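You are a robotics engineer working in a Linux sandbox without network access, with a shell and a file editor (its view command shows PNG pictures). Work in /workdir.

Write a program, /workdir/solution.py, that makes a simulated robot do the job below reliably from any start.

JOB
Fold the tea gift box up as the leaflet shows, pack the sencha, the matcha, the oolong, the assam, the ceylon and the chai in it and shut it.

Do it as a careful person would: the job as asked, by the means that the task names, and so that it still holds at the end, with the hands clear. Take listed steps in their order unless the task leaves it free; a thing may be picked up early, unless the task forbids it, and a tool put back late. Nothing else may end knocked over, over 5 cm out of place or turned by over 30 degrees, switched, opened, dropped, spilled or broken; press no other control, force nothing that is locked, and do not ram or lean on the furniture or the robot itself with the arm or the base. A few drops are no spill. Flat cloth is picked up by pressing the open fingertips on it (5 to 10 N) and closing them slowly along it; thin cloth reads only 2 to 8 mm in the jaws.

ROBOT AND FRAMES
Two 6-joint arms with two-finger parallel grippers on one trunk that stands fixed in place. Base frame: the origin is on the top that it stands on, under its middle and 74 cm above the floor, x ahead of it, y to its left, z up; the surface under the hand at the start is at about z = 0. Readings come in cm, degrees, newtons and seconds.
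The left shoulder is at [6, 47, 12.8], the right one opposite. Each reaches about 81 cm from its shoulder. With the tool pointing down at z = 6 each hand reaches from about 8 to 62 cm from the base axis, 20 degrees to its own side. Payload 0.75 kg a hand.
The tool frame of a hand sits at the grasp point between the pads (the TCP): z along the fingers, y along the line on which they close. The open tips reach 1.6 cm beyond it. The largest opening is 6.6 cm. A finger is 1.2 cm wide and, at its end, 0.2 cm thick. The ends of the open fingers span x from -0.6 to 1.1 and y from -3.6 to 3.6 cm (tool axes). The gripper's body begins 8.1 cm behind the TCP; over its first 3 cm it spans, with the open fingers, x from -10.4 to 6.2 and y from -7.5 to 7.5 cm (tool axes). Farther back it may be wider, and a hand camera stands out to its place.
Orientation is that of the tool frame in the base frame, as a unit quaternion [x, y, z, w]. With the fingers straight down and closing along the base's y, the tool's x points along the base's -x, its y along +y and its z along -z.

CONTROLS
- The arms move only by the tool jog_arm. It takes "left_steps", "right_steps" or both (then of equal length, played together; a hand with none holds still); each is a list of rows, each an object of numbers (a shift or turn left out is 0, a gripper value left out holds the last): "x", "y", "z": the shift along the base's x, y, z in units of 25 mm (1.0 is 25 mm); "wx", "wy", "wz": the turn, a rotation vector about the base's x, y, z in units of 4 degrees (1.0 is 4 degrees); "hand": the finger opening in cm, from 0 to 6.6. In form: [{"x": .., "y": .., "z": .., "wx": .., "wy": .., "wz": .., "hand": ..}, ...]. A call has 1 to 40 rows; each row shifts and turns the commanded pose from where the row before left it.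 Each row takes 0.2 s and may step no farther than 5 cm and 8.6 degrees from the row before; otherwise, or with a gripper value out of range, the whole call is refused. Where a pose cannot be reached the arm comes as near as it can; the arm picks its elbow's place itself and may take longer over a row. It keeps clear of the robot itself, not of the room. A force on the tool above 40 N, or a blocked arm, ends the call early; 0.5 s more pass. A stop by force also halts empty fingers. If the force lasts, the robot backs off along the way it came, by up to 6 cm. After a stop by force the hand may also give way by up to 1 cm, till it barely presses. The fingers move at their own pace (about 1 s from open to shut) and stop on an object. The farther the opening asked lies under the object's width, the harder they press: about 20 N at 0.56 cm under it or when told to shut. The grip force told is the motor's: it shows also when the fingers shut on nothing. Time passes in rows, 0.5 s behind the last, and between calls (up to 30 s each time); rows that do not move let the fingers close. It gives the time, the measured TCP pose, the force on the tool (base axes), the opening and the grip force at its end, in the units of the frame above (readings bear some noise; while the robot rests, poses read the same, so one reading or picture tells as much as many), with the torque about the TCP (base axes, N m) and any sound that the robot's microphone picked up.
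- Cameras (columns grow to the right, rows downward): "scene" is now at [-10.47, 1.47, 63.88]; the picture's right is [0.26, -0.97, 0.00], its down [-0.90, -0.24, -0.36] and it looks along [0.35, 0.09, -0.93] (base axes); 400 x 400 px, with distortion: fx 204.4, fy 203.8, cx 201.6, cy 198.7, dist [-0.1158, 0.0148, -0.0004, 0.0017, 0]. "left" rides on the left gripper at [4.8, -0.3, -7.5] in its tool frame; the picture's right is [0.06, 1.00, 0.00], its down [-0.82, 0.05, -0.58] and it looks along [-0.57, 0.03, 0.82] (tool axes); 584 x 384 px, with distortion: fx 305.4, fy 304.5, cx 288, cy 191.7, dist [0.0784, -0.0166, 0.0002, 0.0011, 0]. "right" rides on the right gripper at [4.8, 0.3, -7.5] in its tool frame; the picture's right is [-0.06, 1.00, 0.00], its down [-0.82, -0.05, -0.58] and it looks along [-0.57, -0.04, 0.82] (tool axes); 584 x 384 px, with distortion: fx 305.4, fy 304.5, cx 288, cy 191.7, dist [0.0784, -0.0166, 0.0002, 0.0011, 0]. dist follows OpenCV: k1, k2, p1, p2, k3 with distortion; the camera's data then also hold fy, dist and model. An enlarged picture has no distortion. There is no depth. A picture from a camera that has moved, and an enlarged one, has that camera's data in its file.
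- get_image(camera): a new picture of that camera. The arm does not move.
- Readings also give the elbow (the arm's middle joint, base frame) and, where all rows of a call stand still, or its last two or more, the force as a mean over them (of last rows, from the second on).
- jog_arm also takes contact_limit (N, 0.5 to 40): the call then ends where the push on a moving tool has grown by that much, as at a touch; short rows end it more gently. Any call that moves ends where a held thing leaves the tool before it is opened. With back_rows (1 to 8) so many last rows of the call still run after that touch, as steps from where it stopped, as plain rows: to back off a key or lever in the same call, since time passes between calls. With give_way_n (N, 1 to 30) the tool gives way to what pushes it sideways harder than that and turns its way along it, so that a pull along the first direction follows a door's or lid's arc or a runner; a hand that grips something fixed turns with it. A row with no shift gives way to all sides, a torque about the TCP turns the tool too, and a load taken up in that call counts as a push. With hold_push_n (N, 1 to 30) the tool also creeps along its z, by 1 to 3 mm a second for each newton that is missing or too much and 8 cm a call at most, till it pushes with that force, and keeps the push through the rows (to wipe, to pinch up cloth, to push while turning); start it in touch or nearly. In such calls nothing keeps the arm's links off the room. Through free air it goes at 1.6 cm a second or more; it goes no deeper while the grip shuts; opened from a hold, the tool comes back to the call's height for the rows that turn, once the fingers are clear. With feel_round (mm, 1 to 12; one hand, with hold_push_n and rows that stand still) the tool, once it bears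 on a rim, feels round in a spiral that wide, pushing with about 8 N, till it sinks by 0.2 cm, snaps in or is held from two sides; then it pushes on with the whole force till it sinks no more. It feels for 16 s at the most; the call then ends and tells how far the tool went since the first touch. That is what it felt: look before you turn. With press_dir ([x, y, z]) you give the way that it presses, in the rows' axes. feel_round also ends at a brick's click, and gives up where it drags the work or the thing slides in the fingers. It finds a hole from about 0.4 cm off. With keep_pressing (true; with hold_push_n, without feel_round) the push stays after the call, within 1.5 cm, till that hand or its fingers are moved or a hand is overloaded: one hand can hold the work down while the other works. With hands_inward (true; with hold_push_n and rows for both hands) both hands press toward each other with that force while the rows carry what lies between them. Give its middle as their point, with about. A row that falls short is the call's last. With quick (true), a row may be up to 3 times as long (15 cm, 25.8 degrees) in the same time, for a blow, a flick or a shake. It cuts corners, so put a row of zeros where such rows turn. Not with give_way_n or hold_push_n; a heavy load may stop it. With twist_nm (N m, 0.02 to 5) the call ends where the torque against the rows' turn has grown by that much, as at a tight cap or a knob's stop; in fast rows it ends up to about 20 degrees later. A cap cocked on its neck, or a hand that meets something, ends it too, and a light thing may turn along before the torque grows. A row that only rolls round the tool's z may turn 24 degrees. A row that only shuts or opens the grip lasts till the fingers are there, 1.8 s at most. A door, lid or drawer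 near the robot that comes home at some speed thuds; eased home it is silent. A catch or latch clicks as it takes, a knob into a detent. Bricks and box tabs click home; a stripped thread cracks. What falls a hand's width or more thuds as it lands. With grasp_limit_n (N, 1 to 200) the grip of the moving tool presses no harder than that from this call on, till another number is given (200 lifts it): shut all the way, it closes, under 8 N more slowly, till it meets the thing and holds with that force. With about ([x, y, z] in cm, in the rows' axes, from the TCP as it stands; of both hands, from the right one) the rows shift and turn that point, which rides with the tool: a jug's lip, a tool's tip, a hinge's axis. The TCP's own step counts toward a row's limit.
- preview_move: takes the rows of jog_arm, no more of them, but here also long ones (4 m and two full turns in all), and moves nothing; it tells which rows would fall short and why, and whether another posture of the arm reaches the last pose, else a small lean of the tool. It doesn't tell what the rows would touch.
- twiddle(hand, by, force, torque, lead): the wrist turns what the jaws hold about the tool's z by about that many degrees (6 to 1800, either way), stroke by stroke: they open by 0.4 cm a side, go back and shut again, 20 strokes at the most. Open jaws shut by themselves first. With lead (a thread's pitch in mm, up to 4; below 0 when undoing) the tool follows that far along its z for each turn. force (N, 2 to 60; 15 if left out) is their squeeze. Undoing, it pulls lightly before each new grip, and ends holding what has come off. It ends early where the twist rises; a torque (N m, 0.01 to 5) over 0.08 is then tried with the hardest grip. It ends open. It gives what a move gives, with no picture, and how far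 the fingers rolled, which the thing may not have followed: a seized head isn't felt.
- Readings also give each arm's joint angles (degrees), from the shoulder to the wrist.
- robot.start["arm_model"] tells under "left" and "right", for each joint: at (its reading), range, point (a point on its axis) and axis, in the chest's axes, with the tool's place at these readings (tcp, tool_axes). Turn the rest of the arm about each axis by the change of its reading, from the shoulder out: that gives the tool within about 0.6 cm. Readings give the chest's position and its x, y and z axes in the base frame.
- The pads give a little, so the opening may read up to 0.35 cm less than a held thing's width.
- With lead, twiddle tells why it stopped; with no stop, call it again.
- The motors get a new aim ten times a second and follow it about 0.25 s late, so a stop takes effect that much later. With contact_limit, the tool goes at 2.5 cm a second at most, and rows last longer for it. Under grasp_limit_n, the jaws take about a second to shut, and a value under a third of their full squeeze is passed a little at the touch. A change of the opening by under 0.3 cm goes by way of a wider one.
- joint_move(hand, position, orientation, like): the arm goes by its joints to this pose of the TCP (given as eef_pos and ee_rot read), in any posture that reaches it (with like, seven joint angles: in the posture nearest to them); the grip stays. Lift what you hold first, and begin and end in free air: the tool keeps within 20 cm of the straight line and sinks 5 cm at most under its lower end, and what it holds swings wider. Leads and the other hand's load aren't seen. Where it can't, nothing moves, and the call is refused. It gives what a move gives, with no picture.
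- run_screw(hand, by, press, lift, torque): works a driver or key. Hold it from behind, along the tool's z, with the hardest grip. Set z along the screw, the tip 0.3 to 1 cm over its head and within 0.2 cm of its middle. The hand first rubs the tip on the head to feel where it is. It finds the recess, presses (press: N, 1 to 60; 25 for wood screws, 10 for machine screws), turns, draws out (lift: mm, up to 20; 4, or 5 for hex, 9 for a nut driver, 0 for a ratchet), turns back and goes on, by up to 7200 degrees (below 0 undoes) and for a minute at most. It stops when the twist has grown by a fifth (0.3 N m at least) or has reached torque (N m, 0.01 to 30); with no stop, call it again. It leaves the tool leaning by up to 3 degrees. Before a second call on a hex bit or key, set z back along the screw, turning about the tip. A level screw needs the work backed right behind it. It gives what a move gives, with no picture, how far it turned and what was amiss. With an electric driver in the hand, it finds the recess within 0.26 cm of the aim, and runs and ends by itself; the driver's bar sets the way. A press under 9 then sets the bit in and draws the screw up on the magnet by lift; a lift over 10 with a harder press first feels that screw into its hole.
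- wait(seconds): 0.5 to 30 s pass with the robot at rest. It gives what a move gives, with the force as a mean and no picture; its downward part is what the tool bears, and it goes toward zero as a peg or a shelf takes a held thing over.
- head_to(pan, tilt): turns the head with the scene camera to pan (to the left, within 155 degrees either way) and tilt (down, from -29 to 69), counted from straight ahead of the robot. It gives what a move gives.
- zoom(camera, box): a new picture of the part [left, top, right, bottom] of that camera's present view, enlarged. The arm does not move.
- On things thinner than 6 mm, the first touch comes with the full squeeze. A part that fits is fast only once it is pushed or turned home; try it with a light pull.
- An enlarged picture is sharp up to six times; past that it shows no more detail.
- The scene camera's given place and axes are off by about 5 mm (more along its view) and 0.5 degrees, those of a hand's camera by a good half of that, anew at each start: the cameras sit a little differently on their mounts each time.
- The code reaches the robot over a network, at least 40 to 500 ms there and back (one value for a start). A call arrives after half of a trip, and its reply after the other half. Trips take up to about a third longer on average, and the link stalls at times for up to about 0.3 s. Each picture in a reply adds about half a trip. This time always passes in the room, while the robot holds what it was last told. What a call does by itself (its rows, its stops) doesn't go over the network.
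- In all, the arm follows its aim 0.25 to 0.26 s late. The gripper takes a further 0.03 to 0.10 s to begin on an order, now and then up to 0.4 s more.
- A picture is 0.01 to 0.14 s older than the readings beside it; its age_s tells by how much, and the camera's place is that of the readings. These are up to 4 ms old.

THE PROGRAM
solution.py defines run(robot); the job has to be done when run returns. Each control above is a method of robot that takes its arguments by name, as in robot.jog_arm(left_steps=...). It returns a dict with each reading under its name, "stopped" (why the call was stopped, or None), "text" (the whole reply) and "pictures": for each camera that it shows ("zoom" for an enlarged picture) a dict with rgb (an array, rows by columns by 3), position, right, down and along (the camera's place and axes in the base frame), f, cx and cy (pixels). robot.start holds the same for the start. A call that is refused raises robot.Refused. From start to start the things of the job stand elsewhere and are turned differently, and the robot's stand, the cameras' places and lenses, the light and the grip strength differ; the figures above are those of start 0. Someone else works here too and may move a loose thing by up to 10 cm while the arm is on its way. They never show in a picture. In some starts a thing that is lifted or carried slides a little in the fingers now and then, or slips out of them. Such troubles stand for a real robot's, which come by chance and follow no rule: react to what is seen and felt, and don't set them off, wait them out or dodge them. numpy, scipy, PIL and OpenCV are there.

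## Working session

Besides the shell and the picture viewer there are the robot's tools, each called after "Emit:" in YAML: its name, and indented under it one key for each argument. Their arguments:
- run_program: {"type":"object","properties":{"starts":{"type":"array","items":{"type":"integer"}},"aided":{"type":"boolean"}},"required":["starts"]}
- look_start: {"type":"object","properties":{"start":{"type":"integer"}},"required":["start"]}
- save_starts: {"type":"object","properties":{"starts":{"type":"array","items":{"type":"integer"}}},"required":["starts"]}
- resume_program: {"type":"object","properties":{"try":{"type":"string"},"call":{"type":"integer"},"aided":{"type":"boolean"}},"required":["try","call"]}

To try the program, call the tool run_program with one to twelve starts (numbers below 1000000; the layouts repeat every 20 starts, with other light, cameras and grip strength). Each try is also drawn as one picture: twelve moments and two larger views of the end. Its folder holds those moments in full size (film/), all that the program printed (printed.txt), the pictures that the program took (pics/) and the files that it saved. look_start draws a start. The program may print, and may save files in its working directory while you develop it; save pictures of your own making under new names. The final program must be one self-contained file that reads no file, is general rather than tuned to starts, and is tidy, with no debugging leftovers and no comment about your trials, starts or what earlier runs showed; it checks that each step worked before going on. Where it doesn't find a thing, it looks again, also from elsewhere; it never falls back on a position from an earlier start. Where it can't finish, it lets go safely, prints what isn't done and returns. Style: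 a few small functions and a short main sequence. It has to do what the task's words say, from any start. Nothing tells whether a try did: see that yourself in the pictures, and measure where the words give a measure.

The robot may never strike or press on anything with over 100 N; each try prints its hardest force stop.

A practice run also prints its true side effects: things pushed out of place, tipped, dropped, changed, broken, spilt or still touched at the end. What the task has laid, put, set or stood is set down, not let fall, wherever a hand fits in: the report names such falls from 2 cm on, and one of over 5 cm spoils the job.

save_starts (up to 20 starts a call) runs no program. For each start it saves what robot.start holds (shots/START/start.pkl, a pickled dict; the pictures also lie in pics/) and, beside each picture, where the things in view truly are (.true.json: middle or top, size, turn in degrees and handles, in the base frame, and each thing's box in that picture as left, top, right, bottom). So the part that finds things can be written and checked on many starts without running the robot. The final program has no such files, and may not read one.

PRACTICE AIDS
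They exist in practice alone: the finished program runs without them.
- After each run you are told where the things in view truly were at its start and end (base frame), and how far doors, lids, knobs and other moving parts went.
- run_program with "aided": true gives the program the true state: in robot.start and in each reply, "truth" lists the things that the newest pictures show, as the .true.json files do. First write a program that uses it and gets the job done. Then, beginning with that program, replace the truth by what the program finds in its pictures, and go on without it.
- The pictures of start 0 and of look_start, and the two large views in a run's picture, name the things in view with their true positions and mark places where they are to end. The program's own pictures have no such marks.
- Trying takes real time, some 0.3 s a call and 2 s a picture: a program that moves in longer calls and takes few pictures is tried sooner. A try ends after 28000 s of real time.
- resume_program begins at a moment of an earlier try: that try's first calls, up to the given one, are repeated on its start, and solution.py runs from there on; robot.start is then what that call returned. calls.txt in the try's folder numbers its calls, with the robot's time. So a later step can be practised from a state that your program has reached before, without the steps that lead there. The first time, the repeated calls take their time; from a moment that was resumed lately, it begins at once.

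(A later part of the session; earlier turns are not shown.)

```bash
cd /workdir; cat base.py arm.py
```

```text
import re
from collections import namedtuple
from contextlib import suppress

import cv2
import numpy as np
from scipy.linalg import block_diag
from scipy.ndimage import gaussian_filter1d, map_coordinates, maximum_filter1d
from scipy.optimize import least_squares, linear_sum_assignment
from scipy.spatial.transform import Rotation

SIDE = {"left": 1, "right": -1}
UP = np.array([0.0, 0.0, 1.0])

# ---------------------------------------------------------------- geometry


def unit(v):
    return np.asarray(v, float) / np.linalg.norm(v)


def turn(axis, degrees):
    return cv2.Rodrigues(unit(axis) * np.radians(degrees))[0]


def pose(position, axes=np.eye(3)):
    frame = np.eye(4)
    frame[:3, :3], frame[:3, 3] = axes, position
    return frame


def turn_about(point, axis, degrees):
    axes = turn(axis, degrees)
    return pose(point - axes @ point, axes)


def carry(frame, points):
    return np.asarray(points, float) @ frame[:3, :3].T + frame[:3, 3]


def nudge(six, pivot):
    """A shift (cm) and a turn (rotation vector, degrees) about the pivot."""
    axes = cv2.Rodrigues(np.radians(six[3:]))[0]
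    return pose(six[:3] + pivot - axes @ pivot, axes)


def between(start, end):
    """The shift and turn that take one pose to another."""
    return np.r_[end[:3, 3] - start[:3, 3], Rotation.from_matrix(end[:3, :3] @ start[:3, :3].T).as_rotvec(degrees=True)]


# ---------------------------------------------------------------- the arms

JOINTS = [0, 1, 3, 4, 5, 6]  # the third of the seven readings is no joint
LAG = np.array([0.2, 0.55, 0.55, 0.4, 0.45, 0.25])  # degrees that friction keeps each joint behind its aim
STIFFNESS = np.array([1.2, 4.5, 4.5, 2.0, 3.0, 1.0])  # N m per degree
PLAY = np.diag([0.08, 0.08, 0.08, 0.4, 0.4, 0.3]) ** 2  # how far the hand strays from its calibration
TIP = np.array([0.39, 0.0, 1.56])  # the middle of the shut fingers' end, in the tool frame
OPEN = 6.6
MAST_BERTH = 12.0  # how far a passing hand keeps from the trunk

# A stretch of a hand's way: the tool's true pose at its end, its push there (N), cm a row, the jaws' opening.
Leg = namedtuple("Leg", "pose push step width", defaults=(np.zeros(3), 4.0, None))


class Failure(Exception):
    """A step of the job can't be done."""


def as_row(step):
    return dict(zip(("x", "y", "z", "wx", "wy", "wz"), (step / [2.5, 2.5, 2.5, 4, 4, 4]).tolist()))


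def finger_edges(width):
    """Points on the fingers' outlines as the hand camera sees them, the edges' directions and the finger's side."""
    lines = [((0.88, 0, 1.55), (-0.1, 0, 1.57)), ((-0.1, 0, 1.57), (-1.6, 0.41, -2.5)),
             ((1.49, 1.51, -1.5), (0.88, 0.2, 1.55))]
    rows = [(((1 - t) * a + t * b + (0, width / 2, 0)) * (1, s, 1), (b - a) * (1, s, 1), s)
            for s in (1, -1) for a, b in np.array(lines) for t in np.linspace(0.15, 0.85, 10)]
    return map(np.array, zip(*rows))


def camera_mount(view, tool, width):
    """The hand camera's place in the tool frame, found from where the fingers show."""
    mount = np.linalg.inv(tool) @ view.place
    points, along, side = finger_edges(width)
    shift = np.zeros(3)
    for reach in (25, 10, 4):
        at, on, *moved = (view.pixels(points + d, pose(shift) @ mount) for d in (0, 0.01 * along, *(-0.01 * np.eye(3))))
        normal = (on - at) @ [[0, 1], [-1, 0]] * side[:, None]
        normal /= np.linalg.norm(normal, axis=1, keepdims=True)
        steps = np.arange(-reach, reach + 1)
        light = sample(view.light, at[:, None] + steps[None, :, None] * normal[:, None])
        rise = np.maximum(np.diff(light), 0) * (light[:, :-1] < 0.5)
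        peak = rise * (np.abs(np.arange(2 * reach) - rise.argmax(1)[:, None]) <= 2)
        off = peak @ (steps[:-1] + 0.5) / (peak.sum(1) + 1e-9)
        slopes = np.stack([((m - at) * normal).sum(1) / 0.01 for m in moved], 1)
        good = peak.sum(1) > 0.1
        shift += least_squares(lambda d: np.r_[(slopes @ d - off)[good], (shift + d) / 0.3], np.zeros(3), loss="cauchy").x
    return pose(shift) @ mount


class Arm:
    """One arm: where its hand truly is, and which aims take it along a way."""

    def __init__(self, hand, start):
        self.hand, self.side = hand, SIDE[hand]
        model = start["arm_model"][hand]
        self.zero, self.range, self.axes, self.points = (
            np.array(model[k], float)[JOINTS] for k in ("at", "range", "axis", "point"))
        self.points += start["chest position"]
        self.range[2, 0] = 15  # the elbow is never quite stretched
        self.home = pose(np.add(model["tcp"], start["chest position"]),
                         Rotation.from_matrix(np.transpose(model["tool_axes"])).as_matrix())
        self.bias = np.zeros(9)  # of the six joints and of the arm's foot
        self.bias_spread = np.diag([1.2, 1.2, 1.2, 2.5, 2, 2.5, 0.9, 0.9, 0.3]) ** 2
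        self.stray = np.zeros(6)
        self.sag = np.array([0, -0.5, -0.45, 0, -0.15, 0])  # degrees that its weight takes each joint off its aim
        self.read(start)
        self.restart()
        self.mount = camera_mount(View(start["pictures"][hand]), self.reading, self.width)

    def chain(self, joints):
        """The tool's pose at these joint angles, and how each joint shifts and turns it (per degree)."""
        frame, axes, points = np.eye(4), [], []
        for axis, point, angle in zip(self.axes, self.points, joints - self.zero):
            axes.append(frame[:3, :3] @ axis)
            points.append(carry(frame, point))
            frame = frame @ turn_about(point, axis, angle)
        tool = frame @ self.home
        return tool, np.hstack([np.radians(np.cross(axes, tool[:3, 3] - points)), axes]).T

    def solve(self, target, joints):
        """The joint angles near the given ones that put the tool at the target."""
        weight = np.array([1, 1, 1, 0.3, 0.3, 0.3])
        for _ in range(40):
            tool, slopes = self.chain(joints)
            miss, slopes = between(tool, target) * weight, slopes * weight[:, None]
            if np.abs(miss).max() < 0.004:
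                break
            step = np.linalg.solve(slopes.T @ slopes + 2e-4 * np.eye(6), slopes.T @ miss)
            joints = np.clip(joints + step / max(1, np.abs(step).max() / 15), *self.range.T)
        return joints

    def true_pose(self, joints):
        tool = pose(self.bias[6:]) @ self.chain(joints + self.bias[:6])[0]
        return nudge(self.stray, tool[:3, 3]) @ tool

    def joints_for(self, target, joints):
        target = pose(-self.bias[6:]) @ nudge(-self.stray, target[:3, 3]) @ target
        return self.solve(target, joints + self.bias[:6]) - self.bias[:6]

    def read(self, reply):
        self.reading = pose(reply[self.hand + "_eef_pos"], Rotation.from_quat(reply[self.hand + "_ee_rot"]).as_matrix())
        self.joints = self.solve(self.reading, np.array(reply[self.hand + "_joint angles"])[JOINTS])
        self.tool = self.true_pose(self.joints)
        self.width = reply[self.hand + "_width"]
        self.force = np.array(reply[self.hand + "_wrist_force"])

    def row(self, leg):
        """The row that takes the tool to the end of a short leg, in spite of friction."""
        wish = self.joints_for(leg.pose, self.wish)
        lean = np.degrees(self.chain(wish)[1][:3].T @ leg.push) / 100 / STIFFNESS
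        self.drag = np.clip(self.drag + (wish + lean - self.wish - self.lean) / 0.12, -1, 1)
        self.wish, self.lean, self.goal, self.push = wish, lean, leg.pose, leg.push
        step = between(self.aim, self.chain(wish + lean + LAG * self.drag + self.sag)[0])
        step /= max(1, np.linalg.norm(step[:3]) / 4.9, np.linalg.norm(step[3:]) / 8.5)
        self.aim = nudge(step, self.aim[:3, 3]) @ self.aim
        return as_row(step) if leg.width is None else as_row(step) | {"hand": float(leg.width)}

    def divide(self, way):
        """The way in legs of one row each."""
        legs = [Leg(self.goal, self.push)]
        for leg in way:
            start, push = legs[-1][:2]
            span = between(start, leg.pose)
            count = max(np.linalg.norm(span[:3]) / leg.step, np.linalg.norm(span[3:]) / 7,
                        np.linalg.norm(leg.push - push) / 7, 0.01)
            legs += [leg._replace(pose=nudge(span * t, start[:3, 3]) @ start, push=push + t * (leg.push - push))
                     for t in np.linspace(0, 1, int(np.ceil(count)) + 1)[1:]]
        return legs[1:]

    def restart(self):
        """Goes on from where the arm stands."""
        self.aim, self.goal, self.wish = self.reading, self.tool, self.joints
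        self.push, self.lean, self.drag = np.zeros(3), np.zeros(6), np.zeros(6)

    def learn_sag(self):
        """After a move through free air: aims off by what the joints fell short."""
        self.sag = np.clip(self.sag + 0.5 * np.clip(self.wish - self.joints, -0.6, 0.6), -1.5, 1.5)

    def tip(self, offset=0.0):
        return carry(self.tool, TIP + (0, offset, 0))


def hand_pose(tip, pointing, closing, offset=0.0):
    """The tool's pose with the fingers' end (or a point `offset` beside it) at `tip`."""
    z = unit(pointing)
    y = unit(closing - z * np.dot(closing, z))
    axes = np.column_stack([np.cross(y, z), y, z])
    return pose(tip - axes @ (TIP + (0, offset, 0)), axes)


class Station:
    """The robot with its two arms, and what is known of the box."""

    def __init__(self, robot):
        self.robot = robot
        self.arms = {hand: Arm(hand, robot.start) for hand in SIDE}
        self.overview = View(robot.start["pictures"]["scene"])
        self.scene_shift = np.eye(4)
        self.clicks = 0
        self.box = {name: 0.0 for name in NAMES[1:]}

    def take(self, reply):
        self.clicks += str(reply.get("heard")).count("click")
        for arm in self.arms.values():
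            arm.read(reply)
        return reply

    def frame(self, panel="floor", **angles):
        """Where a panel is, or where it would be with these creases folded so."""
        return panel_frames({**self.box, **angles})[panel]

    def spot(self, hand, x, y, z):
        """A point given in the box's axes, with y counted toward the hand's own side."""
        return carry(self.frame(), (x, SIDE[hand] * y, z))

    def finger(self, hand, tip, tilt, swing, twist=None, offset=0.0):
        """The hand's pose with its fingers' end at `tip`.

        It leans by `tilt` toward its own side, turned by `swing` toward the lid. The jaws' line is turned
        by `twist` in the same way; `offset` picks a point on it, outward from the middle."""
        s = SIDE[hand]
        lean, jaws = (turn(UP, self.box["yaw"] - s * a)[:, 1] for a in (swing, swing if twist is None else twist))
        pointing = -UP * np.cos(np.radians(tilt)) - s * lean * np.sin(np.radians(tilt))
        return hand_pose(tip, pointing, jaws, s * offset)

    def over(self, hand, target, height=7.0, width=None):
        """A way up, across at that height and down to the target."""
        def raised(at):
            return pose(UP * max(0.0, height + 3.3 * abs(at[2, 1]) - carry(at, TIP)[2])) @ at

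        if np.abs(between(self.arms[hand].goal, target)).max() < 1:
            return [Leg(target, width=width)]
        start, end = raised(self.arms[hand].goal), raised(target)
        half_way = nudge(between(start, end) / 2, start[:3, 3]) @ start
        if start[:3, 0] @ end[:3, 0] < -0.6:  # the wrist turns the way round that it can
            half_way = self.finger(hand, carry(half_way, TIP), 0, 0, 90)
        half_way[0, 3] = max(half_way[0, 3], np.sqrt(max(0, MAST_BERTH ** 2 - half_way[1, 3] ** 2)))
        return [Leg(start), Leg(half_way), Leg(end, width=width), Leg(target, step=3)]

    def move(self, ways, free=False, laden=False):
        """Takes hands along their ways, side by side. With `free` they end in free air."""
        todo = {hand: self.arms[hand].divide(way) for hand, way in ways.items() if way}
        while todo:
            done = min(40, max(map(len, todo.values())))
            reply = self.take(self.robot.jog_arm(**{
                hand + "_steps": [*map(self.arms[hand].row, legs[:done]), *[{"x": 0}] * (done - len(legs))]
                for hand, legs in todo.items()}))
            if reply["stopped"] or "out of reach" in reply["text"]:
                holds = {hand: [Leg(arm.goal, arm.push)] for hand, arm in self.arms.items() if hand not in todo and arm.push.any()}
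                for arm in self.arms.values():
                    arm.restart()
                if laden or "left the tool" not in reply["text"]:
                    raise Failure("a move was stopped")
                done = int(re.search(r"row (\d+)", reply["text"])[1])  # a finger only lost its touch with the card
                todo = {hand: legs[min(done, len(legs)) - 1:] for hand, legs in todo.items()} | holds
            else:
                todo = {hand: legs[done:] for hand, legs in todo.items() if legs[done:]}
        for hand in ways if free else ():
            self.arms[hand].learn_sag()

    def can_reach(self, hand, targets):
        arm = self.arms[hand]
        aims = [arm.aim] + [arm.chain(arm.joints_for(target, arm.wish) + arm.sag)[0] for target in targets]
        rows = [as_row(between(*pair)) for pair in zip(aims, aims[1:])]
        return "short" not in self.robot.preview_move(**{hand + "_steps": rows})["text"]

    def renew_aim(self, hand):
        """Tells a hand in free air its aim outright; a broken-off call leaves it in doubt."""
        aim = self.arms[hand].aim
        with suppress(self.robot.Refused):
            self.take(self.robot.joint_move(hand=hand, position=aim[:3, 3].tolist(),
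                                            orientation=Rotation.from_matrix(aim[:3, :3]).as_quat().tolist(),
                                            like=np.insert(self.arms[hand].joints, 2, 0).tolist()))

    def settle(self, hand, within=0.12):
        """Corrects a hand that stands in free air till it is at its goal."""
        arm = self.arms[hand]
        for _ in range(2):
            if np.linalg.norm(arm.tool[:3, 3] - arm.goal[:3, 3]) > within:
                self.move({hand: [Leg(arm.goal)]}, free=True)

    def hand_view(self, hand):
        arm = self.arms[hand]
        view = View(self.robot.get_image(camera=hand)["pictures"][hand])
        view.place = arm.tool @ arm.mount
        return view

    def scene_view(self, points):
        """An enlarged picture of the part of the scene that holds these points."""
        pixels = self.overview.pixels(points, self.scene_shift @ self.overview.place)
        middle, half = (pixels.max(0) + pixels.min(0)) / 2, np.ptp(pixels, axis=0).max() / 2 + 6
        box = np.clip(np.r_[middle - half, middle + half], 0, np.tile(self.overview.light.shape[::-1], 2))
        return View(self.robot.zoom(camera="scene", box=box.astype(int).tolist())["pictures"]["zoom"], self.scene_shift)

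    def look(self, panels=(), guesses=()):
        """Finds anew where the box lies and how far these panels are folded; `guesses` are other ways it may stand."""
        for _ in range(2):
            states = [{**self.box, **guess} for guess in ({}, *guesses)]
            view = self.scene_view(np.vstack([box_corners(state) for state in states]))
            fits = [fit_folds(view, place_box(view, state, 5), panels) for state in states]
            _, quality, state = max(fits, key=lambda fit: fit[0])
            if quality > 0.33:
                self.box = state
                return quality
            view = self.scene_view(np.vstack([box_corners(self.box) + shift for shift in ((12, 12, 0), (-12, -12, 0))]))
            self.box = place_box(view, self.box, 14)
        raise Failure("the box isn't seen")

    def calibrate(self, hand):
        """Learns from the blank in the hand's picture how the arm truly stands."""
        arm = self.arms[hand]
        arm.stray = np.zeros(6)
        view = self.hand_view(hand)
        view.place = arm.true_pose(arm.joints) @ arm.mount
        tool = arm.true_pose(arm.joints)
        slopes = np.hstack([arm.chain(arm.joints)[1], np.eye(6)[:, :3]])
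        spread = slopes @ arm.bias_spread @ slopes.T + PLAY
        _, shift, quality, left = fit_box(view, self.box, {}, spread, tool[:3, 3])
        seen = shift @ tool
        gain = arm.bias_spread @ slopes.T @ np.linalg.inv(spread)
        arm.bias += gain @ between(tool, seen)
        arm.bias_spread -= gain @ (spread - left) @ gain.T
        arm.stray = between(arm.true_pose(arm.joints), seen)
        arm.tool = seen
        arm.goal = arm.true_pose(arm.wish)
        return quality, between(tool, seen), arm.stray
```

```bash
cd /workdir; sed -n 1,340p job.py
```

```text
# ---------------------------------------------------------------- handling the card

OTHER = {"left": "right", "right": "left"}
FORK = 3.2  # the jaws' opening when one finger goes under the card
ANY = (-90, 180)


def arc(start, end, gap=10):
    return np.linspace(start, end, int(np.ceil(abs(end - start) / gap)) + 1)


def aside(st, hand):
    """The way of a hand to its waiting place, where it hides nothing."""
    return st.over(hand, st.finger(hand, np.array([24, 5 + 29 * SIDE[hand], 12]), 15, 30))


def park(st):
    st.move({hand: aside(st, hand) for hand in SIDE})


def let_go(st, hand, at=None, back=4.5, opening=2.6):
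    at = st.arms[hand].goal if at is None else at
    return [Leg(at, width=opening)] * 3 + [Leg(pose(-back * at[:3, 2]) @ at, step=2)]


def back_off(st, first):
    """Takes the hands off the card, one after the other, wherever they are."""
    for hand in (first, OTHER[first]):
        with suppress(Failure):
            st.move({hand: let_go(st, hand, back=7.5, opening=np.clip(st.arms[hand].width + 2, FORK, OPEN))})
    park(st)
    for hand in SIDE:
        st.renew_aim(hand)


def repeat(st, step, hand, wanted, mishaps=()):
    """Does a step till a look finds these panels within their wanted angles, rather than one of the mishaps."""
    for _ in range(3):
        try:
            step(st, hand)
            st.look(wanted, mishaps)
        except Failure:
            back_off(st, hand)
            st.look(wanted, mishaps)
        if all(low <= st.box[panel] <= high for panel, (low, high) in wanted.items()):
            return
    raise Failure(f"the {next(iter(wanted))} panel won't fold")


def hold_down(st, hand, x, y, ways=None, force=20, tilt=25):
    """Pins the card to the table with the shut fingers, while the other hand goes its way."""
    arm = st.arms[hand]
    down = st.finger(hand, st.spot(hand, x, y, CARD), tilt, 35, -12)
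    if arm.push.any() and np.linalg.norm(between(arm.goal, down)[:3]) < 1.5:
        return st.move(ways or {})
    way = st.over(hand, pose(1.2 * UP) @ down, width=0) + [Leg(down, step=0.6), Leg(down, -0.55 * force * UP)]
    st.move({hand: way, **(ways or {})})
    missing = force - arm.force[2]
    if missing > 4:
        st.move({hand: [Leg(down, arm.push - 0.6 * missing * UP)]})


def fork(st, hand, point, tilt=45, swing=32):
    """The pose of a leaning hand with its lower fingertip at the point."""
    return st.finger(hand, point, tilt, swing, offset=np.copysign(FORK / 2, tilt))


def behind(at, frame, depth):
    """Sets the shut fingers against the back of a panel whose edge they pass by that depth."""
    hull = [(x + slope * d, y * (0.2 + 0.42 * d), TIP[2] - d)
            for x, slope in ((-0.1, -0.32), (0.88, 0.17)) for y in (1, -1) for d in (0, depth)]
    return pose(-carry(np.linalg.inv(frame) @ at, hull)[:, 2].max() * frame[:3, 2]) @ at


def grip_pose(st, hand, panel, spot, inward, twist=45, **angles):
    """The pose of a hand whose fingers point `inward` over a panel's edge and end at the spot (both in the flat blank).

    Of its two ways round, it is the one nearer to that twist."""
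    frame = st.frame(panel, **angles)
    jaws = turn(UP, st.box["yaw"] - SIDE[hand] * twist)[:, 1]
    return hand_pose(carry(frame, (*spot, CARD / 2)), frame[:3, :3] @ (*inward, 0), frame[:3, 2] * np.sign(frame[:3, 2] @ jaws))


def pinch(st, hand, grip, ways=None, opening=3.6):
    way = st.over(hand, pose(-4 * grip[:3, 2]) @ grip, width=opening) + [Leg(grip, step=1.2)]
    st.move({hand: way, **(ways or {})}, free=True)
    st.move({hand: [Leg(grip, width=0)] * 3})


def pinch_side(st, hand, x=0):
    """Takes hold of a standing side from above, while the other hand goes aside."""
    grip = grip_pose(st, hand, f"{hand} side", (x, SIDE[hand] * 10.5), (-0.1 * x, -SIDE[hand]))
    pinch(st, hand, grip, {OTHER[hand]: aside(st, OTHER[hand])})


def bending(st, hand, panel, stages):
    """The way of a hand that holds a panel and takes it through these stages, each a set of creases' angles."""
    held = np.linalg.inv(st.frame(panel)) @ st.arms[hand].goal
    return [Leg(st.frame(panel, **angles) @ held, step=1) for angles in stages]


def swung(st, hand, point, axis, angle):
    """The way of a hand that swings what it holds about a line, given in the box's axes."""
    line = carry(st.frame(), point), st.frame()[:3, :3] @ axis
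    return [Leg(turn_about(*line, a) @ st.arms[hand].goal, step=1.5) for a in arc(0, angle, 6)]


def slip_under(st, hand, under, lift, width=FORK):
    """The other hand lifts the card along the way `lift`, and lowers it again once this finger is under it."""
    other = OTHER[hand]
    before = pose(-4 * under[:3, 2] * (1, 1, 0.4)) @ under
    st.move({other: lift, hand: st.over(hand, before, 7, width)})
    st.settle(hand, 0.25)
    st.move({hand: [Leg(under, step=0.8)]})
    st.move({other: lift[::-1]})


def fold_over(st, hand, panel, spot, most, force=0, swing=32, tilts=(45, 25, 20), first=None):
    """The finger at this spot under a panel presses it over that far and holds it; it springs back by a good third.

    With `first` (an x and a swing) the finger starts elsewhere, and slides to the spot once the panel is up."""
    way, last = [], (spot[0], swing)
    for angle in arc(max(12, st.box[panel] - 5), most):
        x, swing = (np.interp(angle, (50, 85), ends) for ends in zip(first or last, last))
        frame = st.frame(panel, **{panel: angle})
        at = fork(st, hand, carry(frame, (x, SIDE[hand] * spot[1], -0.25)), np.interp(angle, (45, 100, 160), tilts), swing)
        way.append(Leg(at, step=0.7, width=FORK))
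    st.move({hand: way + [Leg(at, force * frame[:3, 2])] * 14})
    st.move({hand: [Leg(pose(-at[:3, 2] * (7, 7, 4.8)) @ at, step=1.2)]})


# ---------------------------------------------------------------- the sides and their ears


def get_ready(st):
    """Finds the blank, and learns from it how the cameras and the arms truly stand."""
    st.box.update(find_blank(st.overview))
    st.move({hand: [Leg(st.finger(hand, st.spot(hand, -3, 18, 14), 10, 15))] for hand in SIDE}, free=True)
    loose, spread = {"x": 0.7, "y": 0.7, "yaw": 2.0}, np.diag([0.01, 0.01, 0.8, 0.01, 0.01, 0.01]) ** 2
    st.box, st.scene_shift, _, _ = fit_box(st.scene_view(box_corners(st.box)), st.box, loose, spread)
    st.flat = st.frame()
    for x, y, z, tilt, swing, twist in ((-6, 11, 10, 10, 15, 15), (-4, 11, 6, 15, 40, 75), (-3, 11, 5, 35, 30, 20)):
        st.move({hand: [Leg(st.finger(hand, st.spot(hand, x, y, z), tilt, swing, twist))] for hand in SIDE}, free=True)
        for hand in SIDE:
            st.calibrate(hand)


def pin_floor(st, hand, ways=None):
    hold_down(st, hand, 3.5, 2.6, ways, 27)


def beside_ear(st, hand):
    return fork(st, hand, st.spot(hand, 11.8, 13.8, 1.5), swing=45)


def lift_ear(st, hand):
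    """Bends a back ear off the table by the friction of a fingertip that pushes on its edge."""
    s, side, ear = SIDE[hand], f"{hand} side", f"{hand} back ear"
    edge, out = np.array([10.5, s * 11.86, 0]), unit([1, s * 1.85, 0])

    def at(point):
        return st.finger(hand, point, 20, 28.4, offset=OPEN / 2)

    floor = st.frame()
    pin_floor(st, OTHER[hand], {hand: st.over(hand, at(carry(floor, edge + 0.5 * out + UP)), width=OPEN)})
    st.calibrate(hand)
    st.move({hand: [Leg(at(carry(floor, edge + 0.45 * out - 0.1 * UP)), step=0.3)]})
    edge[2] = np.clip(st.arms[hand].tip(s * OPEN / 2)[2], -0.1, 0.3) + 0.05  # a tip pressed on the table would jam
    st.move({hand: [Leg(at(carry(floor, edge + 0.35 * out)), step=0.3),
                    Leg(at(carry(floor, edge - 0.1 * out)), -floor[:3, :3] @ out * 8, 0.3)]})
    touch = carry(np.linalg.inv(floor), st.arms[hand].tip(s * OPEN / 2))
    frames = [st.frame(ear, **{side: a, ear: b}) for a, b in ((0, 0), (6, 16), (7, 30), (7, 42))]
    force = 23 if st.box[ear] < 3 else 12
    st.move({hand: [Leg(at(carry(f, touch + 0.2 * UP) - 0.2 * UP), -force * f[:3, :3] @ out, 0.25) for f in frames]})
    st.move({hand: [Leg(pose(floor[:3, :3] @ out * 1.5) @ st.arms[hand].goal, step=0.5),
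                    Leg(beside_ear(st, hand), width=FORK)]}, free=True)
    st.box[ear] = 15


def wedge_side(st, hand):
    """Slides a fingertip under a raised ear to the side's corner, and bends the side up from there."""
    if st.box[f"{hand} back ear"] < 6:
        repeat(st, lift_ear, hand, {f"{hand} back ear": (6, 60)})
    pin_floor(st, OTHER[hand], {hand: st.over(hand, beside_ear(st, hand), width=FORK)})
    st.calibrate(hand)
    path = ((10.9, 12.9, 0.1), (9.4, 11.6, 0.05), (5.8, 11.5, 0.1))
    st.move({hand: [Leg(fork(st, hand, st.spot(hand, *point), swing=45), step=0.5) for point in path]})
    fold_over(st, hand, f"{hand} side", (1.5, 11.45), 95, first=(5.3, 45))
    st.box[f"{hand} side"] = 45


def straighten_ear(st, hand):
    ear, side = f"{hand} back ear", f"{hand} side"
    pin_floor(st, OTHER[hand])
    pinch(st, hand, grip_pose(st, hand, ear, (9.2, SIDE[hand] * 10.7), (0, -SIDE[hand]), 0))
    way = bending(st, hand, ear, [{side: a, ear: b} for a, b in ((70, 5), (86, 0), *[(86, -22)] * 4, (70, 0))])
    st.move({hand: way + let_go(st, hand, way[-1].pose)})
    st.box[ear] = 0


def fold_side(st, hand):
    """Gets a finger under a side that is off the table, and presses it over on the floor."""
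    side = f"{hand} side"
    pin_floor(st, OTHER[hand])
    st.look([side])
    _, y, z = carry(np.linalg.inv(st.frame()) @ st.frame(side), (0, SIDE[hand] * 12.5, 0))
    y, z = abs(y), max(z - 1.1, 0.55)
    outside = fork(st, hand, st.spot(hand, 1, y + 1.8, z))
    st.move({hand: st.over(hand, pose(2 * UP) @ outside, 5, FORK) + [Leg(outside, step=1.5)]}, free=True)
    st.settle(hand, 0.2)
    st.move({hand: [Leg(fork(st, hand, st.spot(hand, 1, y - 0.4, z)), step=0.7)]})
    fold_over(st, hand, side, (1, 11.55), 151, 6)
    st.move({hand: aside(st, hand)})
    st.box.update({side: 82, f"{hand} front ear": -7, f"{hand} back ear": -7})


def shift_box(st, hand, back):
    """Slides the box, by the side that the hand holds, clear of the trunk and that far back from the leaflet."""
    def drawn_back(frame):
        flap = carry(np.linalg.inv(st.flat) @ frame, [(27, 6, 0), (27, -6, 0)])[:, 0].max()
        return pose((27 - back - flap, 0, 0)) @ frame

    y, yaw = 16.2, -15
    held = np.linalg.inv(st.frame()) @ st.arms[hand].goal
    frames = [drawn_back(st.frame(y=st.box["y"] + t * (y - st.box["y"]), yaw=st.box["yaw"] + t * (yaw - st.box["yaw"])))
              for t in (0, 0.5, 1)]
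    st.move({hand: [Leg(frame @ held, step=1.2) for frame in frames]})
    st.box.update(x=frames[-1][0, 3], y=y, yaw=yaw)


def seesaw(st, hand):
    """Pins a flat side to the table while the other hand swings the floor up, so that it stands up a little after."""
    other = OTHER[hand]
    pinch_side(st, other)
    shift_box(st, other, 1.7)
    st.look()
    hold_down(st, hand, 0, 9.8, tilt=37)
    way = swung(st, other, (0, SIDE[hand] * 8.15, CARD / 2), (SIDE[other], 0, 0), 46)
    st.move({other: way + way[-1:] * 6})
    st.move({hand: [Leg(pose(UP * 1.2) @ st.arms[hand].goal), Leg(fork(st, hand, st.spot(hand, 4.5, 15, 3.5)), width=FORK)]})
    st.move({other: way[::-1]})
    st.box[f"{hand} side"] = 19
    st.look([f"{hand} side"])
    shift_box(st, other, 1.4)
    st.move({other: let_go(st, other)})


def fold_front_ear(st, hand):
    """Pinches a front ear from above and twists it in, well past the square."""
    ear, side = f"{hand} front ear", f"{hand} side"
    hold_down(st, OTHER[hand], 14, 4)
    st.look([side, ear])
    st.move({hand: st.over(hand, st.finger(hand, st.spot(hand, -8, 8.3, 7.5), 10, 90, 179))}, free=True)
    st.box[side] = min(st.box[side] + 8, 88)
    pinch(st, hand, grip_pose(st, hand, ear, (-9.2, SIDE[hand] * 10.7), (-0.17, -SIDE[hand]), 180 - st.box[ear]))
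    way = bending(st, hand, ear, [{side: 88, ear: a} for a in (*arc(st.box[ear], 150, 14), *[150] * 8, *arc(150, 92, 14))])
    st.move({hand: way + let_go(st, hand, way[-1].pose)})
    st.move({hand: aside(st, hand)})
    st.box.update({side: 80, ear: 83})


def sweep_back_ear(st, hand):
    """Pushes a back ear round till it lies against its side; it springs back to the square."""
    ear = f"{hand} back ear"
    frames = [st.frame(ear, **{ear: angle}) for angle in arc(-50, 176, 12)]
    way = [Leg(behind(st.finger(hand, carry(f, (9.4, SIDE[hand] * 10.6, 0)), 12, 30), f, 1.8), step=0.9) for f in frames]
    hold_down(st, OTHER[hand], 0, 3, {hand: st.over(hand, pose(3 * UP) @ way[0].pose, width=0)})
    st.settle(hand, 0.2)
    st.move({hand: way + way[-1:] * 8 + way[:-5:-1] + [Leg(pose(4.5 * UP) @ way[-4].pose, step=1.5)]})
    park(st)
    st.box[ear] = 94


# ---------------------------------------------------------------- the front wall


def raise_front(st, hand):
    """Raises the front wall, and creases the rim above it by a twist of the pinched inner wall."""
    other = OTHER[hand]
    pinch_side(st, other)
    lift = [Leg(pose(st.frame()[:3, :3] @ (0, SIDE[hand] * z ** 2 / 30, z)) @ st.arms[other].goal, step=1.2)
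            for z in (0, 1.2, 2.4, 3.6)]
    slip_under(st, hand, fork(st, hand, st.spot(hand, -15.2, 1.5, 0.4), -45, 90), lift)
    st.move({other: let_go(st, other)})
    hold_down(st, other, 8.5, 4)
    way = []
    for angle in arc(10, 90):
        point = carry(st.frame("front", front=angle), (np.interp(angle, (60, 90), (-14.8, -13)), SIDE[hand] * 0.8, -0.1))
        way.append(Leg(fork(st, hand, point, np.interp(angle, (45, 90), (-45, -8)), 90), step=0.8))
    st.move({hand: way})
    grips = [pose(slack * UP) @ grip_pose(st, hand, "rim", (-11.25, SIDE[hand] * 0.8), (1, 0), 90, front=a, rim=b)
             for a, b, slack in ((88, 0, 0), (92, 28, 0.1), (75, 40, 0.3), (55, 56, 0.3), (30, 82, 0.3), (45, 50, 0.3))]
    st.move({hand: [Leg(pose(st.frame()[:3, 0] * 1.2) @ grips[0], step=0.8), Leg(grips[0], step=0.4, width=0)] + [Leg(grips[0])] * 3})
    way = [Leg(grip, step=0.6) for grip in grips]
    st.move({hand: way[:-1] + way[-2:-1] * 8 + way[-1:] + let_go(st, hand, grips[-1], 7.5)})
    st.move({hand: aside(st, hand)})
    st.box.update(front=43, rim=37)


def across_wall(st, hand, x, z, tilt, lean=20, offset=0.0):
    """The pose of a hand whose jaws lie across the front wall; it leans along the wall toward its own side."""
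    tip = st.spot(hand, x, 4.4, z)
    return turn_about(tip, st.frame()[:3, 0], -SIDE[hand] * lean) @ st.finger(hand, tip, tilt, 90, offset=offset)


def astride(st, hand, front, roll, height=None):
    """The hand with one fingertip on the inner wall as it rolls over, the other at that height on the front wall."""
    frame = np.linalg.inv(st.frame()) @ st.frame("inner", front=front, rim=min(roll, 96), inner=max(roll - 96, 0))
    inner = carry(frame, (-15.35, 0, -0.1))
    outer = inner - (3.4, 0, 2.8) if height is None else np.array([-6.8, 0, height])
    (x, _, z), (dx, _, dz) = outer, inner - outer
    width = np.hypot(dx, dz)
    at = across_wall(st, hand, x, z, -np.degrees(np.arctan2(dz, dx)), np.interp(roll, (80, 150), (0, 20)), -width / 2)
    return Leg(at, -UP * 4 * np.sin(np.radians(roll)), 0.5, width - 0.4 * roll / 180 * (height is not None))


def roll_front(st, hand):
    """One finger rolls the inner wall over the ears while the other backs the front wall; then the jaws close on both."""
    arm, other = st.arms[hand], OTHER[hand]
    st.clicks = 0
    pinch_side(st, other, 3.5)
    st.move({other: bending(st, other, f"{other} side", [{f"{other} side": 90}])})
    st.box[f"{other} side"] = 90
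    st.look(["front", "rim"])
    front, roll = st.box["front"], st.box["rim"] + st.box["inner"]
    start = astride(st, hand, front - 10, roll - 15)
    stages = [(front, roll), (65, max(roll, 48)), (85, max(roll, 55))]
    stages += [(90, *stage) for stage in ((75, 4.0), (90, 3.7), (105, 3.3), (120, 2.8), (135, 2.3), (150, 1.9)) if stage[0] > roll]
    st.move({hand: st.over(hand, start.pose, 9, start.width) + [astride(st, hand, *stage) for stage in stages]})
    for rock in (7, 12, 16):
        z = carry(np.linalg.inv(st.frame()), arm.tip())[2] + 0.1
        way = [Leg(across_wall(st, hand, x, z, tilt), step=0.3, width=0)
               for x, tilt in ((-5.8, 10), (-6.1, 2), (-6.3, -rock), (-6.3, -rock), (-6.3, 0))]
        st.move({hand: way + way[-1:] * 2})  # rocking lifts the tabs over the floor
        if arm.width < 1.15:
            return lock_front(st, hand)
        st.move({hand: [Leg(arm.goal, width=2.8)] * 2 + [astride(st, hand, 90, 150, 2.0)]})
    raise Failure("the inner wall doesn't come down")
```

```bash
cd /workdir; sed -n 340,660p job.py; cat e2.py
```

```text
    raise Failure("the inner wall doesn't come down")


def lock_front(st, hand):
    """The other hand presses on the rim while this one loosens and renews its grip, till the tabs click home."""
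    shut, other = st.arms[hand].goal, OTHER[hand]
    st.box.update({name: 90 for name in NAMES if name in ("front", "rim", "inner") or name.endswith(("side", "front ear"))})
    st.move({other: let_go(st, other)})
    st.move({other: aside(st, other)})
    for force in (16, 20, 24):
        if st.clicks < 2:
            st.look()
            press = st.finger(other, st.spot(hand, -6.2, -4.5, 4.7), 35, 38)
            st.move({other: st.over(other, pose(1.8 * UP) @ press, 8, 0)}, free=True)
            st.settle(other)
            st.move({other: [Leg(press, -force * UP, 0.5)]})
            st.move({hand: [Leg(shut, width=1.3)] * 4 + [Leg(shut, width=0)] * 4})
            st.move({other: [Leg(pose(4 * UP) @ press)]})
            st.move({other: aside(st, other)})
    if not st.clicks:
        raise Failure("the tabs don't click home")
    st.move({hand: let_go(st, hand)})
    st.move({hand: aside(st, hand)})


# ---------------------------------------------------------------- the back wall and the lid


def pushing_lid(st, hand, y, stages):
    """The way of a hand that pushes the lid from behind, that far from its middle; a stage gives its two creases' angles."""
    way = []
    for back, lid in stages:
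        frame = st.frame("lid", back=back, lid=lid)
        spot = carry(frame, (np.interp(lid, (0, 45), (17.5, 19.5)), SIDE[hand] * y, 0))
        at = st.finger(hand, spot, np.interp(back + lid, (70, 160), (50, 25)), 22)
        way.append(Leg(behind(at, frame, 2.4), frame[:3, 2] * np.interp(back, (20, 90), (0, 2)), 1.2))
    return way


def raise_back(st, hand):
    """Tips the box to get under the lid, and raises the back wall by it; then slides the box to where both hands reach."""
    other = OTHER[hand]
    grip = grip_pose(st, other, f"{other} front ear", (-9.6, SIDE[other] * 10.8), (-0.36, -SIDE[other]), 90)
    pinch(st, other, grip, {hand: aside(st, hand)})
    way = pushing_lid(st, hand, 9.6, [(back, 0) for back in arc(18, 98)])
    slip_under(st, hand, way[0].pose, swung(st, other, (-6.8, 0, 0), (0, -1, 0), 15), 0)
    st.move({hand: way + way[-1:] * 8 + way[:0:-1] + [Leg(pose(st.frame()[:3, 1] * 5 * SIDE[hand]) @ way[1].pose)]})
    place = {"x": 13.4, "y": 10, "yaw": -5}
    way = bending(st, other, "floor", [place])
    st.move({other: way + let_go(st, other, way[-1].pose)})
    park(st)
    st.box.update(place, back=37)


def fold_flap(st, hand):
    """Twists the flap up while laying the lid down, and presses it over. Left short of the square, it wedges the lid shut."""
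    hold_down(st, OTHER[hand], 1, 2.6)
    pinch(st, hand, grip_pose(st, hand, "flap", (25.3, SIDE[hand] * 4), (-1, -SIDE[hand] * 0.4), 90))
    stages = [{"back": t * st.box["back"], "lid": 0, "flap": 100 * (1 - t)} for t in np.linspace(1, 0, 8)]
    st.move({hand: bending(st, hand, "flap", stages)})
    st.box.update(stages[-1])
    hold_down(st, OTHER[hand], 12.6, 6.2, tilt=35)
    fold_over(st, hand, "flap", (26, 4), 160, 0, 90, (5, 5, 20))
    park(st)
    st.box.update(back=14, flap=77)


def fold_wing(st, hand):
    """A finger goes under the wing; the other hand pins the lid, and the wing is pressed over on it."""
    wing = f"{hand} wing"
    outside, under = (fork(st, hand, st.spot(hand, 16.8, y, 0.5)) for y in (12.8, 10.4))
    st.move({hand: st.over(hand, outside, width=FORK)}, free=True)
    st.settle(hand, 0.2)
    st.move({hand: [Leg(under, step=0.8)]})
    hold_down(st, OTHER[hand], 15, 3)
    st.box["back"] = 0
    fold_over(st, hand, wing, (16.8, 10.35), 174, 5)
    park(st)
    st.box.update({"back": 14, wing: 89})


def on_lid(st, hand, lid, x, y, toward, width=None, push=(0, 0, 0)):
    """A hand that leans to its own side, with one fingertip on the lid and the other at or toward a point (x, z) of the box."""
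    s, floor = SIDE[hand], st.frame()[:3, :3]
    tip = carry(st.frame("lid", back=90, lid=lid), (x, s * y, -0.15))
    span = st.spot(hand, toward[0], y, toward[1]) - tip
    width, sense = width or np.linalg.norm(span), np.sign(span @ floor[:, 0])
    jaws = sense * unit(span)
    at = hand_pose(tip, np.cross(floor[:, 1], jaws) - 0.4 * s * floor[:, 1], s * jaws, -sense * s * width / 2)
    return Leg(at, floor @ push, 0.7, width)


def over_flap(st, hand, lid, flap, width=None):
    """A hand astride the lid's front edge, with its outer fingertip on the flap."""
    frame = np.linalg.inv(st.frame()) @ st.frame("flap", back=90, lid=lid, flap=flap)
    return on_lid(st, hand, lid, 20.7, 3.5, carry(frame, (25.8, 0, 0))[::2], width)


def bring_lid_over(st, hand):
    """Pushes the lid over till its wings are in, while the other hand pins the front wall; ends behind the back wall."""
    other = OTHER[hand]
    back, lid = max(st.box["back"] - 8, 17), np.clip(st.box["lid"] - 8, 0, 45)
    stages = [(b, lid) for b in arc(back + 9, 90)] + [(90, angle) for angle in arc(lid, 56)]
    beside, under = (pushing_lid(st, hand, y, [(back, lid)])[0] for y in (10, 6.8))
    pin = st.finger(other, st.spot(other, -5.8, 3.5, 5.13), 42, -80, 10)
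    st.move({other: st.over(other, pose(1.2 * UP) @ pin, width=0), hand: st.over(hand, beside.pose, width=0)}, free=True)
    st.settle(hand, 0.25)
    st.settle(other)
    st.move({other: [Leg(pin, step=0.6), Leg(pin, -12 * UP)]})
    st.move({hand: [under] + pushing_lid(st, hand, 6, stages)})
    way = [on_lid(st, hand, 56, 15.9, 1.5, (8.1, 5.4), width) for width in np.linspace(0.1, 5.9, 9)]
    st.move({hand: way + [on_lid(st, hand, 58, 15.9, 1.5, (6.6, 3.2), 5.9)]})
    if PEEKS: st.scene_view(box_corners(st.box|{"back":90,"lid":0})); trace(st, 'astride')
    if np.linalg.norm(st.arms[hand].tip() - carry(st.arms[hand].goal, TIP)) > 1.4:
        raise Failure("the lid catches on a wall")
    st.move({other: [Leg(pose(-6.5 * pin[:3, 2]) @ pin, step=1.5)]})


def shut_lid(st, hand):
    """While one hand backs the box, the other squeezes the flap under the lid, leads it in and presses the lid home."""
    other, flap = OTHER[hand], st.box["flap"]
    bring_lid_over(st, hand)
    above = over_flap(st, other, 48, flap - 5, 6)
    st.move({other: st.over(other, above.pose, 13.7, 6)}, free=True)
    st.settle(other, 0.2)
    st.move({other: [over_flap(st, other, lid, flap - 5, 6) for lid in (56, 65)]})
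    if PEEKS: st.scene_view(box_corners(st.box|{"back":90,"lid":0})); trace(st, 'before flap')
    wide, narrow = (over_flap(st, other, 65, angle).width for angle in (flap - 15, 130))
    st.move({other: [over_flap(st, other, 65, np.interp(width, (narrow, wide), (130, flap - 15)), width)
                     for width in np.linspace(5.6, narrow, 8)]}, free=True)
    st.settle(other, 0.25)
    if PEEKS: st.scene_view(box_corners(st.box|{"back":90,"lid":0})); trace(st, 'squeezed')
    st.move({other: [over_flap(st, other, 73, 130, narrow), on_lid(st, other, 78, 20.7, 3.5, (-5.0, 5.3), narrow)]}, free=True)
    st.settle(other, 0.25)
    if PEEKS: st.scene_view(box_corners(st.box|{"back":90,"lid":0})); trace(st, 'lowered')
    st.move({other: [on_lid(st, other, lid, 20.7, 3.5, (-8, z), width)
                     for lid, z, width in ((82, 4.3, narrow), (83, 5.2, 3.5), (84, 5.5, 4.3), (85, 5.5, 5.2))]})
    if PEEKS: st.scene_view(box_corners(st.box|{"back":90,"lid":0})); trace(st, 'released')
    home = on_lid(st, other, 90, 20.7, 3.5, (-8, 4.7), 5.2, (0, 0, -3))
    st.move({other: [home._replace(step=0.3)] * 14})
    if PEEKS: st.scene_view(box_corners(st.box|{"back":90,"lid":0})); trace(st, 'pressed')
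    st.move({hand: [Leg(pose(4 * UP + st.frame()[:3, 0]) @ st.arms[hand].goal, step=1)]})
    st.move({other: [Leg(pose(4 * UP) @ home.pose, step=0.7)]})
    park(st)
    st.box.update(back=90, lid=90, flap=90)


# ---------------------------------------------------------------- packing

PLACES = [(x, y) for y in (4.5, 0, -4.5) for x in (-2.15, 2.45)]
WALLS = [(x, y, 0) for x in np.linspace(-6, 6.3, 13) for y in (8.15, -8.15)] + [
    (x, y, 0) for x in (-6, 6.3) for y in np.linspace(-8, 8, 17)]


def survey(st):
    """Looks where the box and the tins are."""
    park(st)
    st.look(["back"])
    middle, reach = np.array([15, 8, 0]), 32
    view = st.scene_view(middle + reach * np.array([[-0.6, -1, 0], [-0.6, 1, 0], [0.6, -1, 0], [0.6, 1, 0]]))
    return name_tins(find_discs(view, middle, reach)[:14])


def is_packed(st, foot):
    return np.linalg.norm(carry(np.linalg.inv(st.frame()), foot)[:2] - PLACES, axis=1).min() < 1.1


def room(st, points, others):
    """How far each point is from the nearest of the other tins."""
    return np.min([np.full(len(points), 9.0)] + [np.linalg.norm(points[:, :2] - foot[:2], axis=1) - TIN_WIDTH / 2 for foot in others], 0)


def free_place(st, hand, others):
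    """Where the next tin is to stand: the free place nearest to the hand's side, a little off it if neighbours crowd it."""
    places = carry(st.frame(), [(x, SIDE[hand] * y, CARD) for x, y in PLACES])
    place = places[np.argmax(np.minimum(room(st, places, others), 1))]
    shifts = np.array([(x, y, 0) for x in np.linspace(-0.6, 0.6, 7) for y in np.linspace(-0.6, 0.6, 7)])
    merit = np.minimum(room(st, place + shifts, others), 2.6) - 0.3 * np.linalg.norm(shifts, axis=1)
    return place + shifts[merit.argmax()]


def over_tin(st, hand, foot, twist=45):
    """The pose of the upright hand at a tin that stands on that point."""
    return st.finger(hand, foot + 0.65 * UP, 0, 0, twist)


def roomy_grip(st, hand, foot, others):
    """The twist and the opening that keep the fingers best clear of the tin's neighbours and of the walls."""
    def merit(choice):
        twist, opening = choice
        fingers = carry(over_tin(st, hand, foot, twist), [(x, s * (opening / 2 + 0.6), 0) for x in (-0.5, 1.1) for s in (1, -1)])
        to_walls = np.linalg.norm(fingers[:, None, :2] - carry(st.frame(), WALLS)[:, :2], axis=2).min() - 0.9
        return min(room(st, fingers, others).min(), to_walls, (opening - TIN_WIDTH) / 2) - abs(twist - 45) / 1000

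    def in_reach(twist):
        grip = over_tin(st, hand, foot, twist)
        return st.can_reach(hand, [pose(shift) @ grip for shift in ((0, 0, 6), (0.5, 0.5, 3), (-0.5, 0.5, 0), (0, -0.6, 0))])

    choices = [max(((twist, opening) for opening in (4.6, 5.1, 5.6)), key=merit) for twist in range(-30, 121, 15)]
    for twist, opening in sorted(choices, key=merit, reverse=True):
        if in_reach(twist):
            return twist, opening
    raise Failure("the tin is out of reach")


def off_trunk(at):
    """A pose moved ahead to where the hand can turn freely."""
    return pose((max(0, 11 - at[0, 3]), 0, 0)) @ at


def holds_tin(arm):
    return abs(arm.width + 0.15 - TIN_WIDTH) < 0.45


def pick_tin(st, hand, foot, others):
    """Takes hold of the tin that the hand's camera finds near that point. Gives where it stood, and the hand's twist."""
    twist, opening = roomy_grip(st, hand, foot, others)
    grip = over_tin(st, hand, foot, twist)
    way = st.over(hand, off_trunk(pose(7 * UP) @ grip), 8, opening) + [Leg(pose(z * UP) @ grip) for z in (7, 3)]
    st.move({hand: way}, free=True)
    near = [seen for roundness, seen, _ in find_discs(st.hand_view(hand), foot, 5, foot[2] + TIN_HEIGHT)
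            if roundness > 0.35 and np.linalg.norm(seen - foot) < 1.8]
    if not near:
        raise Failure("the tin is gone")
    grip = over_tin(st, hand, near[0], twist)
    st.move({hand: [Leg(grip, step=1.2)]}, free=True)
    st.move({hand: [Leg(grip, width=0)] * 3})
    if not holds_tin(st.arms[hand]):
        raise Failure("the tin isn't in the jaws")
    return near[0], twist


def set_tin_down(st, hand, place, twist=45):
    """Carries the tin over the wall and lowers it; where it meets a neighbour, it tries a little beside."""
    arm = st.arms[hand]
    lifted = pose((6.3 - arm.tip()[2] + 0.65) * UP) @ arm.goal
    st.move({hand: [Leg(lifted, step=2), Leg(off_trunk(lifted))]}, free=True, laden=True)
    st.move({hand: st.over(hand, pose(6 * UP) @ over_tin(st, hand, place, twist), 0)}, free=True, laden=True)
    for shift in ((0, 0, 0), (0, 0.5, 0), (0, -0.5, 0), (0.5, 0, 0), (-0.5, 0, 0)):
        down = over_tin(st, hand, place + shift, twist)
        st.move({hand: [Leg(pose(2.7 * UP) @ down, step=1.2)]}, free=True, laden=True)
        st.settle(hand, 0.2)
        st.move({hand: [Leg(pose(0.6 * UP) @ down, step=1), Leg(down, -3 * UP, 0.3)]}, laden=True)
        if arm.tool[2, 3] - down[2, 3] < 1.15:
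            return st.move({hand: let_go(st, hand, back=6, opening=TIN_WIDTH + 0.6)})
        st.move({hand: [Leg(pose(2.7 * UP) @ arm.goal, step=1.2)]}, laden=True)
    raise Failure("the tin finds no room")


def move_tin(st, foot, others):
    """Takes a tin into the box, or failing that back to where it stood. Tells whether it was set down in the box."""
    hand = "left" if foot[1] > 3 else "right"
    with suppress(Failure):
        origin = pick_tin(st, hand, foot, others)
        with suppress(Failure):
            set_tin_down(st, hand, free_place(st, hand, others))
            return True
        if holds_tin(st.arms[hand]):
            set_tin_down(st, hand, *origin)
    back_off(st, hand)
    return False


def pack_tin(st, name, tins):
    """Packs a tin, and takes it up again till it is set down well. Gives where the tins are after that."""
    for _ in range(5):
        set_down = name in tins and move_tin(st, tins[name], [foot for other, foot in tins.items() if other != name])
        tins = survey(st)
        if set_down and name in tins and is_packed(st, tins[name]):
            return tins
    raise Failure(f"the {name} can't be packed")


# ---------------------------------------------------------------- the job


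def fold_sides(st):
    ears = {hand: {f"{hand} front ear": ANY, f"{hand} back ear": ANY} for hand in SIDE}
    repeat(st, wedge_side, "left", {"left side": (20, 100), "left back ear": ANY})
    repeat(st, straighten_ear, "left", {"left back ear": (-25, 10), "left side": ANY})
    repeat(st, fold_side, "left", {"left side": (72, 110), **ears["left"]})
    repeat(st, seesaw, "right", {"right side": (12, 100)})
    repeat(st, fold_side, "right", {"right side": (72, 110), **ears["right"]})


def fold_front(st):
    for hand in ("right", "left"):
        repeat(st, fold_front_ear, hand, {f"{hand} front ear": (70, 110), f"{hand} side": ANY})
    repeat(st, raise_front, "left", {"front": (25, 95), "rim": ANY})
    repeat(st, roll_front, "left", {"front": (80, 100)},
           [{"front": 45, "rim": 45, "inner": inner} for inner in (0, 45, 90)])


def fold_back(st):
    for hand in ("right", "left"):
        repeat(st, sweep_back_ear, hand, {f"{hand} back ear": (85, 115)})
    repeat(st, raise_back, "right", {"back": (18, 90), "lid": ANY})
    repeat(st, fold_flap, "left", {"flap": (55, 88), "back": ANY})
    for hand in ("right", "left"):
        repeat(st, fold_wing, hand, {f"{hand} wing": (85, 110), "back": ANY})


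def pack_tins(st):
    tins = survey(st)
    for name in LID_TINTS:
        tins = pack_tin(st, name, tins)


def shut_box(st):
    repeat(st, shut_lid, "right", {"lid": (85, 100), "back": (83, 100)},
           [{"back": back, "lid": lid, "flap": 65} for back, lid in ((90, 90), (84, 48), (45, 48), (15, 0))])
def main(st):
    get_ready(st); fold_sides(st); fold_front(st); fold_back(st); pack_tins(st); shut_box(st)
```

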